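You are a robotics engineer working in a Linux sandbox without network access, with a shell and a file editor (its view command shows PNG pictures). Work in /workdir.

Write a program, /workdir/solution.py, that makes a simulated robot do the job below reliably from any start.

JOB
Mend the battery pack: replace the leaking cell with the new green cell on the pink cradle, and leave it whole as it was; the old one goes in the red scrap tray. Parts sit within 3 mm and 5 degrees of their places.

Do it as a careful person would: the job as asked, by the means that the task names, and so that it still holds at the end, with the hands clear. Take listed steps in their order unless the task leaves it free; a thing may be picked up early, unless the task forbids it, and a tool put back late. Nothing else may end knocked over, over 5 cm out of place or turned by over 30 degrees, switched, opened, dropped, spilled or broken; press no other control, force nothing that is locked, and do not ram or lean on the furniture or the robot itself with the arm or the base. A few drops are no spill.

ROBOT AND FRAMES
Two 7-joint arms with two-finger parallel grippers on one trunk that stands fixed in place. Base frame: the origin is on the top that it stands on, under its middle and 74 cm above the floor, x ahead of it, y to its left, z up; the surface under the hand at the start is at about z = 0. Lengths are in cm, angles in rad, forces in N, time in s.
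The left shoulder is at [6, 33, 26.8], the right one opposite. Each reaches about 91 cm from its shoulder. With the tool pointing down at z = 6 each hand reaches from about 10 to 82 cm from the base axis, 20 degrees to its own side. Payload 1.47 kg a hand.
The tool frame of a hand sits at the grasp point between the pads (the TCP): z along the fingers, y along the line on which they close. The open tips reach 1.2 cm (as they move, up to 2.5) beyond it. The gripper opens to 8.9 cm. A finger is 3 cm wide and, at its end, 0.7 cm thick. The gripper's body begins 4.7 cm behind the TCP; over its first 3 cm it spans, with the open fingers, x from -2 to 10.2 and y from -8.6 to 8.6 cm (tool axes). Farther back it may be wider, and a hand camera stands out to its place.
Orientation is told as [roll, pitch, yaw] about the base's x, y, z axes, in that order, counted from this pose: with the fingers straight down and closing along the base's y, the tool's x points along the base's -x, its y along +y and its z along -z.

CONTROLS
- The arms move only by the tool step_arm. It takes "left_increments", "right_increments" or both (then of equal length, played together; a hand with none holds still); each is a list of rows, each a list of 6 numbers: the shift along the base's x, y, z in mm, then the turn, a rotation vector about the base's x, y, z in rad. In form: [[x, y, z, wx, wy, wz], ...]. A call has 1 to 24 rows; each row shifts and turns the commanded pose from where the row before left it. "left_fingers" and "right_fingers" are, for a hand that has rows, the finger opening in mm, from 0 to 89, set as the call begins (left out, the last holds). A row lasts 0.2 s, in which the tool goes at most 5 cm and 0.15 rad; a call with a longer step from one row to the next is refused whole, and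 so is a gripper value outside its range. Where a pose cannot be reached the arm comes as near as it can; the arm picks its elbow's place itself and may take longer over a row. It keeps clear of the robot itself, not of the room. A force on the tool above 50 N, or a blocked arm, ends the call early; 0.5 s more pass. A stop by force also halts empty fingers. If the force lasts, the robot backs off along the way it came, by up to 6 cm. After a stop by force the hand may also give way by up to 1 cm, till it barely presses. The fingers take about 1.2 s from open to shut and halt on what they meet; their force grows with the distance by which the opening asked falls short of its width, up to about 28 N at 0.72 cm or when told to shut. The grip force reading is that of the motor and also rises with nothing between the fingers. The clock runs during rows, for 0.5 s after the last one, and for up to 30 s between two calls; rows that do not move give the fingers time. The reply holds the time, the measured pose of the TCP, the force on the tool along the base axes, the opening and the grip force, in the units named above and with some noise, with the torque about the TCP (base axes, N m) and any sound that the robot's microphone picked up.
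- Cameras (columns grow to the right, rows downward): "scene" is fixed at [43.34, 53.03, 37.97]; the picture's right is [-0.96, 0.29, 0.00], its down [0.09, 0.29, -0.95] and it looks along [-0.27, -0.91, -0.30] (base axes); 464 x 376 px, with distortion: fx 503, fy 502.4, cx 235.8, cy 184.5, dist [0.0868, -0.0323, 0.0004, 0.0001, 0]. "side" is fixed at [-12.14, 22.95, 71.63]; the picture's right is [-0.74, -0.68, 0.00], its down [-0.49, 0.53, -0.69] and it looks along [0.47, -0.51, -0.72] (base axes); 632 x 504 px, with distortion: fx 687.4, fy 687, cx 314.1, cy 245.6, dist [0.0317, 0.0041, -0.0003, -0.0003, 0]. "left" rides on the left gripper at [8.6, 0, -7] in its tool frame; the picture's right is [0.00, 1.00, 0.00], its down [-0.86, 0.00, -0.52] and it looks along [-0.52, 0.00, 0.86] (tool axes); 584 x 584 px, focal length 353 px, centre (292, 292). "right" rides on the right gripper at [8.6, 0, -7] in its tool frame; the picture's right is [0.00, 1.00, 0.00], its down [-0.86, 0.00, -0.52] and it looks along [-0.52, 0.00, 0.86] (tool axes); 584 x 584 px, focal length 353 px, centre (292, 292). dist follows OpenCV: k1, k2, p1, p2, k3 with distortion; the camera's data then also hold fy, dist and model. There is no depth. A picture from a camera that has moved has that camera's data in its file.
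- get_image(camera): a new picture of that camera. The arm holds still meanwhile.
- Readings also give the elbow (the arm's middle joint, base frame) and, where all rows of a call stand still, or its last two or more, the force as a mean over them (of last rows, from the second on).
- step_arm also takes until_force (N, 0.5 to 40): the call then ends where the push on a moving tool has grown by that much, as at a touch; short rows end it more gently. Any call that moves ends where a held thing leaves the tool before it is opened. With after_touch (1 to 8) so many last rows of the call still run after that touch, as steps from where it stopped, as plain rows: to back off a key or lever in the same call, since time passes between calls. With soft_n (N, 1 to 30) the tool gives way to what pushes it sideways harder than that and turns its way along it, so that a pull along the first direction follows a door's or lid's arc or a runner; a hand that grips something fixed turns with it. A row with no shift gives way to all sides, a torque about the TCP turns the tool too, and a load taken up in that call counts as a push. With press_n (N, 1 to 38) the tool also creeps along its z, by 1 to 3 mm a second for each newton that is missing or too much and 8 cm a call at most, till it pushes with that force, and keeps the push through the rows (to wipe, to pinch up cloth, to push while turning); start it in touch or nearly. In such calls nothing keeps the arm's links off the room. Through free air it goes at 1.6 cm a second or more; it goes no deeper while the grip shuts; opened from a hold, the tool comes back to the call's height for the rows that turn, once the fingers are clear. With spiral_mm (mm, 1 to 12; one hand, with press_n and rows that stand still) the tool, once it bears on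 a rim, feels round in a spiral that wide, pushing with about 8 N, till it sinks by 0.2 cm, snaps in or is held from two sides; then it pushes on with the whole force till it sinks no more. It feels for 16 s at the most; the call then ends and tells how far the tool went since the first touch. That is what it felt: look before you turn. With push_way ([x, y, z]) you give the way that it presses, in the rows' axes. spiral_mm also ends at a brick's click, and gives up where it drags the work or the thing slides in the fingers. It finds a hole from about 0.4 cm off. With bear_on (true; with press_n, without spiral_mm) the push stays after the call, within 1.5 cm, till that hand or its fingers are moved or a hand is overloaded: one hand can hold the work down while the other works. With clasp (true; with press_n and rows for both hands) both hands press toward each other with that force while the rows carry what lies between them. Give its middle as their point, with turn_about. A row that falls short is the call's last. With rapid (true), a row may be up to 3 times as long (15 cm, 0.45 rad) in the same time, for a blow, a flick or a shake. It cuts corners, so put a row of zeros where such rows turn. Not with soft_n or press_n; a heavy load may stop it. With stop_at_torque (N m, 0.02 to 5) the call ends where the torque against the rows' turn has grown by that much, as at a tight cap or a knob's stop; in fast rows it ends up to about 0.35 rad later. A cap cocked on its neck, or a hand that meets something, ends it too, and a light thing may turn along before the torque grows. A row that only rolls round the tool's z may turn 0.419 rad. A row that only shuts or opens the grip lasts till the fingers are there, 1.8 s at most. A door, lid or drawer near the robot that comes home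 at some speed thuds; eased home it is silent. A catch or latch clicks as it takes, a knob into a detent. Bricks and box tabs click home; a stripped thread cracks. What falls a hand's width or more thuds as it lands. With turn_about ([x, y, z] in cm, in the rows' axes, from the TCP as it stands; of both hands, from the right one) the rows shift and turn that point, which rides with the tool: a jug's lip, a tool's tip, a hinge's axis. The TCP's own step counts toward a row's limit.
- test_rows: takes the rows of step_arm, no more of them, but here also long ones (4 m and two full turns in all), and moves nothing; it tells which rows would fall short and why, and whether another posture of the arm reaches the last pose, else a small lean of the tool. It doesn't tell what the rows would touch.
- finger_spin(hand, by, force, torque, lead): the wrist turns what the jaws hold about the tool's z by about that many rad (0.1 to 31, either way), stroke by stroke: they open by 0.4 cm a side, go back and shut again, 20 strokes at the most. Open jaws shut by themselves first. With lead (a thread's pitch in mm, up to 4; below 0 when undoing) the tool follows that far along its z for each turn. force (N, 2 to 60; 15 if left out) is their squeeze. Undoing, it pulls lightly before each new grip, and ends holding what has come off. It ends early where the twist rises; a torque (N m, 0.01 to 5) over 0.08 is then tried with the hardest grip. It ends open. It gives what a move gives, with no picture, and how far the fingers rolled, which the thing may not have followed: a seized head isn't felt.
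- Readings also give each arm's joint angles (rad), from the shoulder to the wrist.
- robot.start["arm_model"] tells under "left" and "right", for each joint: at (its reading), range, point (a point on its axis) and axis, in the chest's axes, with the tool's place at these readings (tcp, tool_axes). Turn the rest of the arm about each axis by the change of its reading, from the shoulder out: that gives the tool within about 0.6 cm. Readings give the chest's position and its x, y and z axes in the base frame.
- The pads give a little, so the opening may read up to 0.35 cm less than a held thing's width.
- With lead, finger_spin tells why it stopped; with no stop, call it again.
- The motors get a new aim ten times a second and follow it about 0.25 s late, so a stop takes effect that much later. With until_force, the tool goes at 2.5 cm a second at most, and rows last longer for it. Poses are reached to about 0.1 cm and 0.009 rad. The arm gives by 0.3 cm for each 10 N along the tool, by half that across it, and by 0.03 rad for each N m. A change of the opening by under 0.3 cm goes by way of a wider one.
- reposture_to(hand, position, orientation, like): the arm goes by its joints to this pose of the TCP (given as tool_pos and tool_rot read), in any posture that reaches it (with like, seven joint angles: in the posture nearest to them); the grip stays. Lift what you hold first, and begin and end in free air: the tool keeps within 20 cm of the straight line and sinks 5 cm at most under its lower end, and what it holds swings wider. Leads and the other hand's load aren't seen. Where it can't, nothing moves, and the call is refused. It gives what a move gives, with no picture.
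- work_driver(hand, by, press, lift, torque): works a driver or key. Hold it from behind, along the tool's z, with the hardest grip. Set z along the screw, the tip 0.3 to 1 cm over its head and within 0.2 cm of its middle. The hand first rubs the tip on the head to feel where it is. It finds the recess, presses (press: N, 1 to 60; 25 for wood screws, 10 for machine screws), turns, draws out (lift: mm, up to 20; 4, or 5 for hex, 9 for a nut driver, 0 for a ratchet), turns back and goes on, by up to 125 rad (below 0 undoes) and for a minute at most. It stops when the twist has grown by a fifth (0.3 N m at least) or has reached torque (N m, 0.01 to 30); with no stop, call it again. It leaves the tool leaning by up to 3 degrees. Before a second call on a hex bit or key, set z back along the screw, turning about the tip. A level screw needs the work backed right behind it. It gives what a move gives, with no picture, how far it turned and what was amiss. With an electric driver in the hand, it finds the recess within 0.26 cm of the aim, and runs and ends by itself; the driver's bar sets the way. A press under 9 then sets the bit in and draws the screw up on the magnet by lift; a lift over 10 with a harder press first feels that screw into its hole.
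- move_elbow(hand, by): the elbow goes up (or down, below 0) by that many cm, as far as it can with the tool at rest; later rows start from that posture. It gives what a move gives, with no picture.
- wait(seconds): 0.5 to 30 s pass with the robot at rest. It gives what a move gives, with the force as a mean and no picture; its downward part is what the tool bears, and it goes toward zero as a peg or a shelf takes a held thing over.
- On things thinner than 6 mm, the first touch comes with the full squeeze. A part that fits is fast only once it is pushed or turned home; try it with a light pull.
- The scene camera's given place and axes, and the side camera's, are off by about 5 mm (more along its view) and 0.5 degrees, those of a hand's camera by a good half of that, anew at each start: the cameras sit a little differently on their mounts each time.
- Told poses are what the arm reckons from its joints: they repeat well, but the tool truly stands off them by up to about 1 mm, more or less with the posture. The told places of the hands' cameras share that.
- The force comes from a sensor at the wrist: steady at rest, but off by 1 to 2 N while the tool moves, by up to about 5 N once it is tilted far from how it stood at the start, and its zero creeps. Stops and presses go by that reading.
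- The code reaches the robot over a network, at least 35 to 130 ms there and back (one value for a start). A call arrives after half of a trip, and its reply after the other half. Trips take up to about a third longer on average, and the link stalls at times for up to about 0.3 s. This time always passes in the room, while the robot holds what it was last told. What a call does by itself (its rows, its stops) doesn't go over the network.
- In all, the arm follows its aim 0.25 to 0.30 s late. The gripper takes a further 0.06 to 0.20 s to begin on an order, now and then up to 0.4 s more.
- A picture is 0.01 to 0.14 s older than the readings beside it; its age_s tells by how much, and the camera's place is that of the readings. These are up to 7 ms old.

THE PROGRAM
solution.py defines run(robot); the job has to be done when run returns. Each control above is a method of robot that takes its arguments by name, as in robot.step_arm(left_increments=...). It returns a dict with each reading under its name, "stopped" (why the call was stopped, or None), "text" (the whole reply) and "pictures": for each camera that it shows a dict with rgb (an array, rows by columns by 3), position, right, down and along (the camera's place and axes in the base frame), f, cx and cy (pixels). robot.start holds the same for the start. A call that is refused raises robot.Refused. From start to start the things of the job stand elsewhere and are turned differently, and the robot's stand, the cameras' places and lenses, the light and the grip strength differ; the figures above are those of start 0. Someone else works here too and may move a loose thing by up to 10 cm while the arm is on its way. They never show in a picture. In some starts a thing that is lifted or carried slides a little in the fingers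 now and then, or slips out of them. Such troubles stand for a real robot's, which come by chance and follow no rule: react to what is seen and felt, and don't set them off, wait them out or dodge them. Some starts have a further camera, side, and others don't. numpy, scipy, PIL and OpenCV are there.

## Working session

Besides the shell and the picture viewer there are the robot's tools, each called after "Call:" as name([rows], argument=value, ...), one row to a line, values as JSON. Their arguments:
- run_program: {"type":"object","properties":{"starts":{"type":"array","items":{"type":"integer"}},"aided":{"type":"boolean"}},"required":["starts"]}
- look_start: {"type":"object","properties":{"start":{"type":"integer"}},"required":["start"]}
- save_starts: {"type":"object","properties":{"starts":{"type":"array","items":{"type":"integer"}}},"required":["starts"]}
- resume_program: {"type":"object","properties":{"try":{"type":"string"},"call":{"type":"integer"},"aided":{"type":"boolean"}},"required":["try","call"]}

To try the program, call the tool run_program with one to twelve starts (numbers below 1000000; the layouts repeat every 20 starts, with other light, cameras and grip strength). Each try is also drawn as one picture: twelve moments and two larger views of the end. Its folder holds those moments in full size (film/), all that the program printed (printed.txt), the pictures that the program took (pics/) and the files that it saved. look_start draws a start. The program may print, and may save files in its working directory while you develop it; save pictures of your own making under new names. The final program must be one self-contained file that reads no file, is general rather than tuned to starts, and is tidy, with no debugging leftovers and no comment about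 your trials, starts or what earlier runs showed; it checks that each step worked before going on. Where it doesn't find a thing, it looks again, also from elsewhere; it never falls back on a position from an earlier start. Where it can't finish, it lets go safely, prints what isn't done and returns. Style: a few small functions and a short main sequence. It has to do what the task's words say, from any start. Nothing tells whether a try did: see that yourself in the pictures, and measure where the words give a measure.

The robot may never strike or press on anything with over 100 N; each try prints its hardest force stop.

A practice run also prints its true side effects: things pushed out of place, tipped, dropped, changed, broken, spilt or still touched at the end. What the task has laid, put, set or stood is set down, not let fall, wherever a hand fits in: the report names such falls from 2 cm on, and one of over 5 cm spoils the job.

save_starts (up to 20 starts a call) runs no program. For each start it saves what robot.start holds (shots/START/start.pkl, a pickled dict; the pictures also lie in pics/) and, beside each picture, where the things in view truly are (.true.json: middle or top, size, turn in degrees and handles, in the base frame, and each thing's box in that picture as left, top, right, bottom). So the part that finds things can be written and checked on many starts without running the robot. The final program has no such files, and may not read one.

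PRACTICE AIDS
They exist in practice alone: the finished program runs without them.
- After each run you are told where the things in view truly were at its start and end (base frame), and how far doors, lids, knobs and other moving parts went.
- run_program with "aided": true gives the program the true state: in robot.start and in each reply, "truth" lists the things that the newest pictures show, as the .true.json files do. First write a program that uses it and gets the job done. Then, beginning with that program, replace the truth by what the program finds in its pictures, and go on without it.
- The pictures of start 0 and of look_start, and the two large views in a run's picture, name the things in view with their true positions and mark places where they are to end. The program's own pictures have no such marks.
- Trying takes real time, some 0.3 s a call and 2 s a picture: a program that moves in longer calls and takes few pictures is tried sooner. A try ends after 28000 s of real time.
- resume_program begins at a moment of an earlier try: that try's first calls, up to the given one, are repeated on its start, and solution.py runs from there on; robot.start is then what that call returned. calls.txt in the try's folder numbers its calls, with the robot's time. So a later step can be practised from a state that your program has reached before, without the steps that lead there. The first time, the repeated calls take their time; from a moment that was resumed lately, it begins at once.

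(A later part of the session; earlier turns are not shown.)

Call:
run_program(starts=[28,41,43,44,46,47,49,54,56,57,58,59], aided=true)

```text
start 28: the program ran to its end; ended at 335 s after 286 calls; force stops 0; side effects: none; picture: runs/016_start28/film.png
truly, at the start (base frame, cm): green cell middle [35.2, -14.1, 0.9], turned -157.0 degrees; battery pack lid middle [23.3, -11.0, 2.2], turned -90.0 degrees; scrap top [24.8, -33.2, 0.4], turned 0.0 degrees; battery leaflet middle [54.0, -16.1, 13.3], turned -101.0 degrees; red scrap tray middle [24.8, -33.2, 1.1], turned 0.0 degrees; copier memory module middle [39.3, 15.9, 2.3], turned -90.0 degrees; copier memory module middle [39.3, 19.9, 2.3], turned -90.0 degrees; pink cradle middle [23.3, 6.2, 0.5], turned 0.0 degrees; square case fan middle [39.3, 24.9, 3.4], turned -90.0 degrees; battery pack shell middle [23.3, -12.3, 1.5], turned -90.0 degrees; parts rack middle [32.3, 20.4, 0.9], turned -90.0 degrees; gold heat sink middle [29.8, 24.4, 2.8], turned -90.0 degrees
truly, at the end (base frame, cm): green cell middle [21.7, -11.0, 1.2], turned -89.0 degrees; battery pack lid middle [23.4, -10.9, 2.2], turned -90.0 degrees; leaking cell middle [24.7, -33.3, 1.3], turned -90.0 degrees; scrap top [24.8, -33.2, 0.4], turned 0.0 degrees; battery pack shell middle [23.4, -12.2, 1.5], turned -90.0 degrees; red scrap tray middle [24.8, -33.2, 1.1], turned 0.0 degrees; battery leaflet middle [54.0, -16.1, 13.3], turned -101.0 degrees; pink cradle middle [23.3, 6.2, 0.5], turned 0.0 degrees
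The pack is mended.

start 41: the program ran to its end; ended at 429 s after 373 calls; force stops 0; side effects: none; picture: runs/016_start41/film.png
truly, at the start (base frame, cm): green cell middle [30.2, -19.1, 0.9], turned 145.0 degrees; battery pack lid middle [18.3, -16.0, 2.2], turned -90.0 degrees; scrap top [19.8, -38.2, 0.4], turned 0.0 degrees; battery leaflet middle [47.2, -24.5, 13.3], turned -91.0 degrees; copier memory module middle [34.3, 10.9, 2.3], turned -90.0 degrees; red scrap tray middle [19.8, -38.2, 1.1], turned 0.0 degrees; copier memory module middle [34.3, 14.9, 2.3], turned -90.0 degrees; black power module middle [24.8, 12.4, 2.7], turned -90.0 degrees; pink cradle middle [18.3, 1.2, 0.5], turned 0.0 degrees; battery pack shell middle [18.3, -17.3, 1.5], turned -90.0 degrees; square case fan middle [34.3, 19.9, 3.4], turned -90.0 degrees; parts rack middle [27.3, 15.4, 0.9], turned -90.0 degrees; knurled thumb nut middle [17.8, 10.2, 2.4], turned 90.0 degrees
truly, at the end (base frame, cm): green cell middle [16.8, -16.0, 1.2], turned -90.0 degrees; battery pack lid middle [18.5, -16.0, 2.2], turned -90.0 degrees; leaking cell middle [19.9, -38.1, 1.3], turned -90.0 degrees; scrap top [19.8, -38.2, 0.4], turned 0.0 degrees; battery pack shell middle [18.5, -17.3, 1.5], turned -90.0 degrees; battery leaflet middle [47.2, -24.5, 13.3], turned -91.0 degrees; red scrap tray middle [19.8, -38.2, 1.1], turned 0.0 degrees; pink cradle middle [18.3, 1.2, 0.5], turned 0.0 degrees; knurled thumb nut middle [17.8, 10.2, 2.4], turned 90.0 degrees; copier memory module middle [34.3, 10.9, 2.3], turned -90.0 degrees; black power module middle [24.8, 12.4, 2.7], turned -90.0 degrees
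Setback: the left hand did not get where it should: stopped in row 10 (left hand): the held thing left the tool; the commanded pose is now the measured one
Setback: the leaking cell lay awkwardly and has to be taken anew
Setback: the guard board has slid in the fingers
The pack is mended.

start 43: the program ran to its end; ended at 325 s after 293 calls; force stops 0; side effects: none; picture: runs/016_start43/film.png
truly, at the start (base frame, cm): green cell middle [25.3, -27.5, 0.9], turned 119.0 degrees; battery pack lid middle [18.3, -16.0, 2.2], turned -90.0 degrees; scrap top [19.8, -38.2, 0.4], turned 0.0 degrees; red scrap tray middle [19.8, -38.2, 1.1], turned 0.0 degrees; battery leaflet middle [46.2, -23.1, 13.3], turned -71.0 degrees; copier memory module middle [34.3, 10.9, 2.3], turned -90.0 degrees; copier memory module middle [34.3, 14.9, 2.3], turned -90.0 degrees; black power module middle [24.8, 12.4, 2.7], turned -90.0 degrees; square case fan middle [34.3, 19.9, 3.4], turned -90.0 degrees; battery pack shell middle [18.3, -17.3, 1.5], turned -90.0 degrees; pink cradle middle [18.3, 1.2, 0.5], turned 0.0 degrees; parts rack middle [27.3, 15.4, 0.9], turned -90.0 degrees; knurled thumb nut middle [17.8, 10.2, 2.4], turned 90.0 degrees; gold heat sink middle [24.8, 19.4, 2.8], turned -90.0 degrees; knurled thumb nut middle [17.8, 15.7, 2.4], turned 90.0 degrees; purple boot stick middle [17.8, 20.4, 3.3], turned -90.0 degrees
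truly, at the end (base frame, cm): green cell middle [16.5, -16.2, 1.2], turned -90.0 degrees; battery pack lid middle [18.1, -16.1, 2.2], turned -90.0 degrees; leaking cell middle [20.0, -38.1, 1.3], turned 0.0 degrees; scrap top [19.8, -38.2, 0.4], turned 0.0 degrees; battery leaflet middle [46.2, -23.1, 13.3], turned -71.0 degrees; battery pack shell middle [18.1, -17.4, 1.5], turned -90.0 degrees; red scrap tray middle [19.8, -38.2, 1.1], turned 0.0 degrees; pink cradle middle [18.3, 1.2, 0.5], turned 0.0 degrees; knurled thumb nut middle [17.8, 10.2, 2.4], turned 90.0 degrees; copier memory module middle [34.3, 10.9, 2.3], turned -90.0 degrees; black power module middle [24.8, 12.4, 2.7], turned -90.0 degrees
The pack is mended.

start 44: the program ran to its end; ended at 339 s after 290 calls; force stops 0; side effects: none; picture: runs/016_start44/film.png
truly, at the start (base frame, cm): green cell middle [36.6, -10.4, 0.9], turned 134.0 degrees; battery pack lid middle [28.3, -11.0, 2.2], turned -90.0 degrees; scrap top [29.8, -33.2, 0.4], turned 0.0 degrees; red scrap tray middle [29.8, -33.2, 1.1], turned 0.0 degrees; battery leaflet middle [53.9, -17.1, 13.3], turned -87.0 degrees; battery pack shell middle [28.3, -12.3, 1.5], turned -90.0 degrees; pink cradle middle [28.3, 6.2, 0.5], turned 0.0 degrees; copier memory module middle [44.3, 15.9, 2.3], turned -90.0 degrees; black power module middle [34.8, 17.4, 2.7], turned -90.0 degrees; knurled thumb nut middle [27.8, 15.2, 2.4], turned 90.0 degrees; copier memory module middle [44.3, 19.9, 2.3], turned -90.0 degrees; parts rack middle [37.3, 20.4, 0.9], turned -90.0 degrees; knurled thumb nut middle [27.8, 20.7, 2.4], turned 90.0 degrees; gold heat sink middle [34.8, 24.4, 2.8], turned -90.0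 degrees; square case fan middle [44.3, 24.9, 3.4], turned -90.0 degrees; purple boot stick middle [27.8, 25.4, 3.3], turned -90.0 degrees
truly, at the end (base frame, cm): green cell middle [26.8, -11.0, 1.2], turned -90.0 degrees; battery pack lid middle [28.4, -11.0, 2.2], turned -90.0 degrees; leaking cell middle [29.8, -33.1, 1.3], turned -90.0 degrees; scrap top [29.8, -33.2, 0.4], turned 0.0 degrees; battery pack shell middle [28.4, -12.3, 1.5], turned -90.0 degrees; red scrap tray middle [29.8, -33.2, 1.1], turned 0.0 degrees; battery leaflet middle [53.9, -17.1, 13.3], turned -87.0 degrees; pink cradle middle [28.3, 6.2, 0.5], turned 0.0 degrees
The pack is mended.

start 46: the program ran to its end; ended at 340 s after 299 calls; force stops 0; side effects: none; picture: runs/016_start46/film.png
truly, at the start (base frame, cm): green cell middle [28.4, -27.5, 0.9], turned 165.0 degrees; battery pack lid middle [18.3, -16.0, 2.2], turned -90.0 degrees; scrap top [19.8, -38.2, 0.4], turned 0.0 degrees; battery leaflet middle [48.4, -19.1, 13.3], turned -90.0 degrees; red scrap tray middle [19.8, -38.2, 1.1], turned 0.0 degrees; copier memory module middle [34.3, 10.9, 2.3], turned -90.0 degrees; copier memory module middle [34.3, 14.9, 2.3], turned -90.0 degrees; black power module middle [24.8, 12.4, 2.7], turned -90.0 degrees; square case fan middle [34.3, 19.9, 3.4], turned -90.0 degrees; pink cradle middle [18.3, 1.2, 0.5], turned 0.0 degrees; parts rack middle [27.3, 15.4, 0.9], turned -90.0 degrees; knurled thumb nut middle [17.8, 10.2, 2.4], turned 90.0 degrees; battery pack shell middle [18.3, -17.3, 1.5], turned -90.0 degrees; gold heat sink middle [24.8, 19.4, 2.8], turned -90.0 degrees; knurled thumb nut middle [17.8, 15.7, 2.4], turned 90.0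 degrees; purple boot stick middle [17.8, 20.4, 3.3], turned -90.0 degrees
truly, at the end (base frame, cm): green cell middle [16.3, -16.0, 1.2], turned -91.0 degrees; battery pack lid middle [18.0, -16.0, 2.2], turned -91.0 degrees; leaking cell middle [19.8, -38.2, 1.3], turned 0.0 degrees; scrap top [19.8, -38.2, 0.4], turned 0.0 degrees; battery pack shell middle [17.9, -17.3, 1.5], turned -91.0 degrees; battery leaflet middle [48.4, -19.1, 13.3], turned -90.0 degrees; red scrap tray middle [19.8, -38.2, 1.1], turned 0.0 degrees; pink cradle middle [18.3, 1.2, 0.5], turned 0.0 degrees; knurled thumb nut middle [17.8, 10.2, 2.4], turned 90.0 degrees; copier memory module middle [34.3, 10.9, 2.3], turned -90.0 degrees; black power module middle [24.8, 12.4, 2.7], turned -90.0 degrees
The pack is mended.

start 47: the program ran to its end; ended at 341 s after 301 calls; force stops 0; side effects: none; picture: runs/016_start47/film.png
truly, at the start (base frame, cm): green cell middle [40.7, -11.1, 0.9], turned -113.0 degrees; battery pack lid middle [28.3, -16.0, 2.2], turned -90.0 degrees; scrap top [38.3, -24.0, 0.4], turned -98.0 degrees; battery leaflet middle [57.3, -16.5, 13.3], turned -90.0 degrees; red scrap tray middle [38.3, -24.0, 1.1], turned -98.0 degrees; copier memory module middle [44.3, 10.9, 2.3], turned -90.0 degrees; battery pack shell middle [28.3, -17.3, 1.5], turned -90.0 degrees; pink cradle middle [28.3, 1.2, 0.5], turned 0.0 degrees; black power module middle [34.8, 12.4, 2.7], turned -90.0 degrees; copier memory module middle [44.3, 14.9, 2.3], turned -90.0 degrees; knurled thumb nut middle [27.8, 10.2, 2.4], turned 90.0 degrees; parts rack middle [37.3, 15.4, 0.9], turned -90.0 degrees; square case fan middle [44.3, 19.9, 3.4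], turned -90.0 degrees; gold heat sink middle [34.8, 19.4, 2.8], turned -90.0 degrees; knurled thumb nut middle [27.8, 15.7, 2.4], turned 90.0 degrees; purple boot stick middle [27.8, 20.4, 3.3], turned -90.0 degrees
truly, at the end (base frame, cm): green cell middle [26.6, -16.1, 1.2], turned -89.0 degrees; battery pack lid middle [28.3, -16.1, 2.2], turned -89.0 degrees; leaking cell middle [38.3, -23.9, 1.3], turned -90.0 degrees; scrap top [38.3, -24.0, 0.4], turned -98.0 degrees; battery pack shell middle [28.3, -17.4, 1.5], turned -89.0 degrees; red scrap tray middle [38.3, -24.0, 1.1], turned -98.0 degrees; pink cradle middle [28.3, 1.2, 0.5], turned 0.0 degrees; battery leaflet middle [57.3, -16.5, 13.3], turned -90.0 degrees; knurled thumb nut middle [27.8, 10.2, 2.4], turned 90.0 degrees; black power module middle [34.8, 12.4, 2.7], turned -90.0 degrees
The pack is mended.

start 49: the program ran to its end; ended at 471 s after 389 calls; force stops 0; side effects: none; picture: runs/016_start49/film.png
truly, at the start (base frame, cm): green cell middle [8.8, -9.9, 0.9], turned 23.0 degrees; battery pack lid middle [18.3, -16.0, 2.2], turned -90.0 degrees; scrap top [19.8, -38.2, 0.4], turned 0.0 degrees; battery leaflet middle [44.7, -22.1, 13.3], turned -74.0 degrees; red scrap tray middle [19.8, -38.2, 1.1], turned 0.0 degrees; copier memory module middle [34.3, 10.9, 2.3], turned -90.0 degrees; copier memory module middle [34.3, 14.9, 2.3], turned -90.0 degrees; black power module middle [24.8, 12.4, 2.7], turned -90.0 degrees; pink cradle middle [18.3, 1.2, 0.5], turned 0.0 degrees; battery pack shell middle [18.3, -17.3, 1.5], turned -90.0 degrees; square case fan middle [34.3, 19.9, 3.4], turned -90.0 degrees; knurled thumb nut middle [17.8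, 10.2, 2.4], turned 90.0 degrees; parts rack middle [27.3, 15.4, 0.9], turned -90.0 degrees; gold heat sink middle [24.8, 19.4, 2.8], turned -90.0 degrees; knurled thumb nut middle [17.8, 15.7, 2.4], turned 90.0 degrees
truly, at the end (base frame, cm): green cell middle [16.4, -16.0, 1.2], turned -89.0 degrees; battery pack lid middle [18.2, -16.1, 2.2], turned -89.0 degrees; leaking cell middle [19.8, -38.2, 1.3], turned 0.0 degrees; scrap top [19.8, -38.2, 0.4], turned 0.0 degrees; battery leaflet middle [44.7, -22.1, 13.3], turned -74.0 degrees; battery pack shell middle [18.2, -17.4, 1.5], turned -89.0 degrees; red scrap tray middle [19.8, -38.2, 1.1], turned 0.0 degrees; pink cradle middle [18.3, 1.2, 0.5], turned 0.0 degrees; knurled thumb nut middle [17.8, 10.2, 2.4], turned 90.0 degrees; copier memory module middle [34.3, 10.9, 2.3], turned -90.0 degrees; black power module middle [24.8, 12.4, 2.7], turned -90.0 degrees
Setback: the lid lay awkwardly and has to be taken anew
The pack is mended.

start 54: the program ran to its end; ended at 340 s after 299 calls; force stops 0; side effects: none; picture: runs/016_start54/film.png
truly, at the start (base frame, cm): green cell middle [2.0, -15.8, 0.9], turned -34.0 degrees; battery pack lid middle [18.3, -16.0, 2.2], turned -90.0 degrees; scrap top [19.8, -38.2, 0.4], turned 0.0 degrees; copier memory module middle [34.3, 10.9, 2.3], turned -90.0 degrees; battery leaflet middle [41.1, -25.6, 13.3], turned -85.0 degrees; copier memory module middle [34.3, 14.9, 2.3], turned -90.0 degrees; red scrap tray middle [19.8, -38.2, 1.1], turned 0.0 degrees; black power module middle [24.8, 12.4, 2.7], turned -90.0 degrees; square case fan middle [34.3, 19.9, 3.4], turned -90.0 degrees; parts rack middle [27.3, 15.4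, 0.9], turned -90.0 degrees; pink cradle middle [18.3, 1.2, 0.5], turned 0.0 degrees; knurled thumb nut middle [17.8, 10.2, 2.4], turned 90.0 degrees; gold heat sink middle [24.8, 19.4, 2.8], turned -90.0 degrees; knurled thumb nut middle [17.8, 15.7, 2.4], turned 90.0 degrees; battery pack shell middle [18.3, -17.3, 1.5], turned -90.0 degrees
truly, at the end (base frame, cm): green cell middle [16.6, -16.2, 1.2], turned -90.0 degrees; battery pack lid middle [18.3, -16.2, 2.2], turned -90.0 degrees; leaking cell middle [19.8, -38.2, 1.3], turned 0.0 degrees; scrap top [19.8, -38.2, 0.4], turned 0.0 degrees; battery leaflet middle [41.1, -25.6, 13.3], turned -85.0 degrees; battery pack shell middle [18.3, -17.5, 1.5], turned -90.0 degrees; red scrap tray middle [19.8, -38.2, 1.1], turned 0.0 degrees; pink cradle middle [18.3, 1.2, 0.5], turned 0.0 degrees; knurled thumb nut middle [17.8, 10.2, 2.4], turned 90.0 degrees; copier memory module middle [34.3, 10.9, 2.3], turned -90.0 degrees; black power module middle [24.8, 12.4, 2.7], turned -90.0 degrees
The pack is mended.

start 56: the program ran to its end; ended at 396 s after 328 calls; force stops 0; side effects: none; picture: runs/016_start56/film.png
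truly, at the start (base frame, cm): green cell middle [15.0, -4.7, 0.9], turned 42.0 degrees; battery pack lid middle [28.3, -11.0, 2.2], turned -90.0 degrees; scrap top [29.8, -33.2, 0.4], turned 0.0 degrees; red scrap tray middle [29.8, -33.2, 1.1], turned 0.0 degrees; battery leaflet middle [56.8, -12.6, 13.3], turned -73.0 degrees; copier memory module middle [44.3, 15.9, 2.3], turned -90.0 degrees; battery pack shell middle [28.3, -12.3, 1.5], turned -90.0 degrees; copier memory module middle [44.3, 19.9, 2.3], turned -90.0 degrees; black power module middle [34.8, 17.4, 2.7], turned -90.0 degrees; pink cradle middle [28.3, 6.2, 0.5], turned 0.0 degrees; knurled thumb nut middle [27.8, 15.2, 2.4], turned 90.0 degrees; square case fan middle [44.3, 24.9, 3.4], turned -90.0 degrees; parts rack middle [37.3, 20.4, 0.9], turned -90.0 degrees; gold heat sink middle [34.8, 24.4, 2.8], turned -90.0 degrees; knurled thumb nut middle [27.8, 20.7, 2.4], turned 90.0 degrees; purple boot stick middle [27.8, 25.4, 3.3], turned -90.0 degrees
truly, at the end (base frame, cm): green cell middle [26.7, -11.1, 1.2], turned -90.0 degrees; battery pack lid middle [28.4, -11.0, 2.2], turned -90.0 degrees; leaking cell middle [29.7, -33.3, 1.3], turned -90.0 degrees; scrap top [29.8, -33.2, 0.4], turned 0.0 degrees; battery pack shell middle [28.4, -12.3, 1.5], turned -90.0 degrees; red scrap tray middle [29.8, -33.2, 1.1], turned 0.0 degrees; battery leaflet middle [56.8, -12.6, 13.3], turned -73.0 degrees; pink cradle middle [28.3, 6.2, 0.5], turned 0.0 degrees
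Setback: the leaking cell lay awkwardly and has to be taken anew
The pack is mended.

start 57: the program ran to its end; ended at 336 s after 306 calls; force stops 0; side effects: none; picture: runs/016_start57/film.png
truly, at the start (base frame, cm): green cell middle [7.8, -12.2, 0.9], turned 3.0 degrees; battery pack lid middle [28.3, -11.0, 2.2], turned -90.0 degrees; scrap top [29.8, -33.2, 0.4], turned 0.0 degrees; red scrap tray middle [29.8, -33.2, 1.1], turned 0.0 degrees; battery leaflet middle [53.4, -23.9, 13.3], turned -89.0 degrees; battery pack shell middle [28.3, -12.3, 1.5], turned -90.0 degrees; pink cradle middle [28.3, 6.2, 0.5], turned 0.0 degrees; copier memory module middle [44.3, 15.9, 2.3], turned -90.0 degrees; black power module middle [34.8, 17.4, 2.7], turned -90.0 degrees; knurled thumb nut middle [27.8, 15.2, 2.4], turned 90.0 degrees; copier memory module middle [44.3, 19.9, 2.3], turned -90.0 degrees; parts rack middle [37.3, 20.4, 0.9], turned -90.0 degrees; knurled thumb nut middle [27.8, 20.7, 2.4], turned 90.0 degrees; gold heat sink middle [34.8, 24.4, 2.8], turned -90.0 degrees; square case fan middle [44.3, 24.9, 3.4], turned -90.0 degrees; purple boot stick middle [27.8, 25.4, 3.3], turned -90.0 degrees
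truly, at the end (base frame, cm): green cell middle [26.5, -10.9, 1.2], turned -89.0 degrees; battery pack lid middle [28.2, -10.9, 2.2], turned -90.0 degrees; leaking cell middle [29.7, -33.2, 1.3], turned -90.0 degrees; scrap top [29.8, -33.2, 0.4], turned 0.0 degrees; battery pack shell middle [28.2, -12.2, 1.5], turned -89.0 degrees; red scrap tray middle [29.8, -33.2, 1.1], turned 0.0 degrees; battery leaflet middle [53.4, -23.9, 13.3], turned -89.0 degrees; pink cradle middle [28.3, 6.2, 0.5], turned 0.0 degrees
The pack is mended.

start 58: the program ran to its end; ended at 340 s after 290 calls; force stops 0; side effects: none; picture: runs/016_start58/film.png
truly, at the start (base frame, cm): green cell middle [31.6, 5.1, 0.9], turned -98.0 degrees; battery pack lid middle [23.3, -11.0, 2.2], turned -90.0 degrees; scrap top [24.8, -33.2, 0.4], turned 0.0 degrees; battery leaflet middle [51.4, -14.5, 13.3], turned -74.0 degrees; copier memory module middle [39.3, 15.9, 2.3], turned -90.0 degrees; red scrap tray middle [24.8, -33.2, 1.1], turned 0.0 degrees; battery pack shell middle [23.3, -12.3, 1.5], turned -90.0 degrees; pink cradle middle [23.3, 6.2, 0.5], turned 0.0 degrees; parts rack middle [32.3, 20.4, 0.9], turned -90.0 degrees; knurled thumb nut middle [22.8, 15.2, 2.4], turned 90.0 degrees
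truly, at the end (base frame, cm): green cell middle [21.5, -11.0, 1.2], turned -90.0 degrees; battery pack lid middle [23.2, -11.0, 2.2], turned -91.0 degrees; leaking cell middle [24.8, -33.4, 1.3], turned -90.0 degrees; scrap top [24.8, -33.2, 0.4], turned 0.0 degrees; battery pack shell middle [23.2, -12.3, 1.5], turned -90.0 degrees; red scrap tray middle [24.8, -33.2, 1.1], turned 0.0 degrees; battery leaflet middle [51.4, -14.5, 13.3], turned -74.0 degrees; pink cradle middle [23.3, 6.2, 0.5], turned 0.0 degrees; knurled thumb nut middle [22.8, 15.2, 2.4], turned 90.0 degrees
The pack is mended.

start 59: the program ran to its end; ended at 330 s after 301 calls; force stops 0; side effects: none; picture: runs/016_start59/film.png
truly, at the start (base frame, cm): green cell middle [17.4, -22.9, 0.9], turned -48.0 degrees; battery pack lid middle [28.3, -11.0, 2.2], turned -90.0 degrees; scrap top [29.8, -33.2, 0.4], turned 0.0 degrees; red scrap tray middle [29.8, -33.2, 1.1], turned 0.0 degrees; battery leaflet middle [54.6, -21.5, 13.3], turned -107.0 degrees; copier memory module middle [44.3, 15.9, 2.3], turned -90.0 degrees; copier memory module middle [44.3, 19.9, 2.3], turned -90.0 degrees; black power module middle [34.8, 17.4, 2.7], turned -90.0 degrees; pink cradle middle [28.3, 6.2, 0.5], turned 0.0 degrees; square case fan middle [44.3, 24.9, 3.4], turned -90.0 degrees; knurled thumb nut middle [27.8, 15.2, 2.4], turned 90.0 degrees; parts rack middle [37.3, 20.4, 0.9], turned -90.0 degrees; battery pack shell middle [28.3, -12.3, 1.5], turned -90.0 degrees; gold heat sink middle [34.8, 24.4, 2.8], turned -90.0 degrees; knurled thumb nut middle [27.8, 20.7, 2.4], turned 90.0 degrees; purple boot stick middle [27.8, 25.4, 3.3], turned -90.0 degrees
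truly, at the end (base frame, cm): green cell middle [26.8, -11.1, 1.2], turned -90.0 degrees; battery pack lid middle [28.4, -11.1, 2.2], turned -90.0 degrees; leaking cell middle [29.8, -33.2, 1.3], turned -90.0 degrees; scrap top [29.8, -33.2, 0.4], turned 0.0 degrees; battery pack shell middle [28.4, -12.4, 1.5], turned -90.0 degrees; red scrap tray middle [29.8, -33.2, 1.1], turned 0.0 degrees; battery leaflet middle [54.6, -21.5, 13.3], turned -107.0 degrees; pink cradle middle [28.3, 6.2, 0.5], turned 0.0 degrees
The pack is mended.
```

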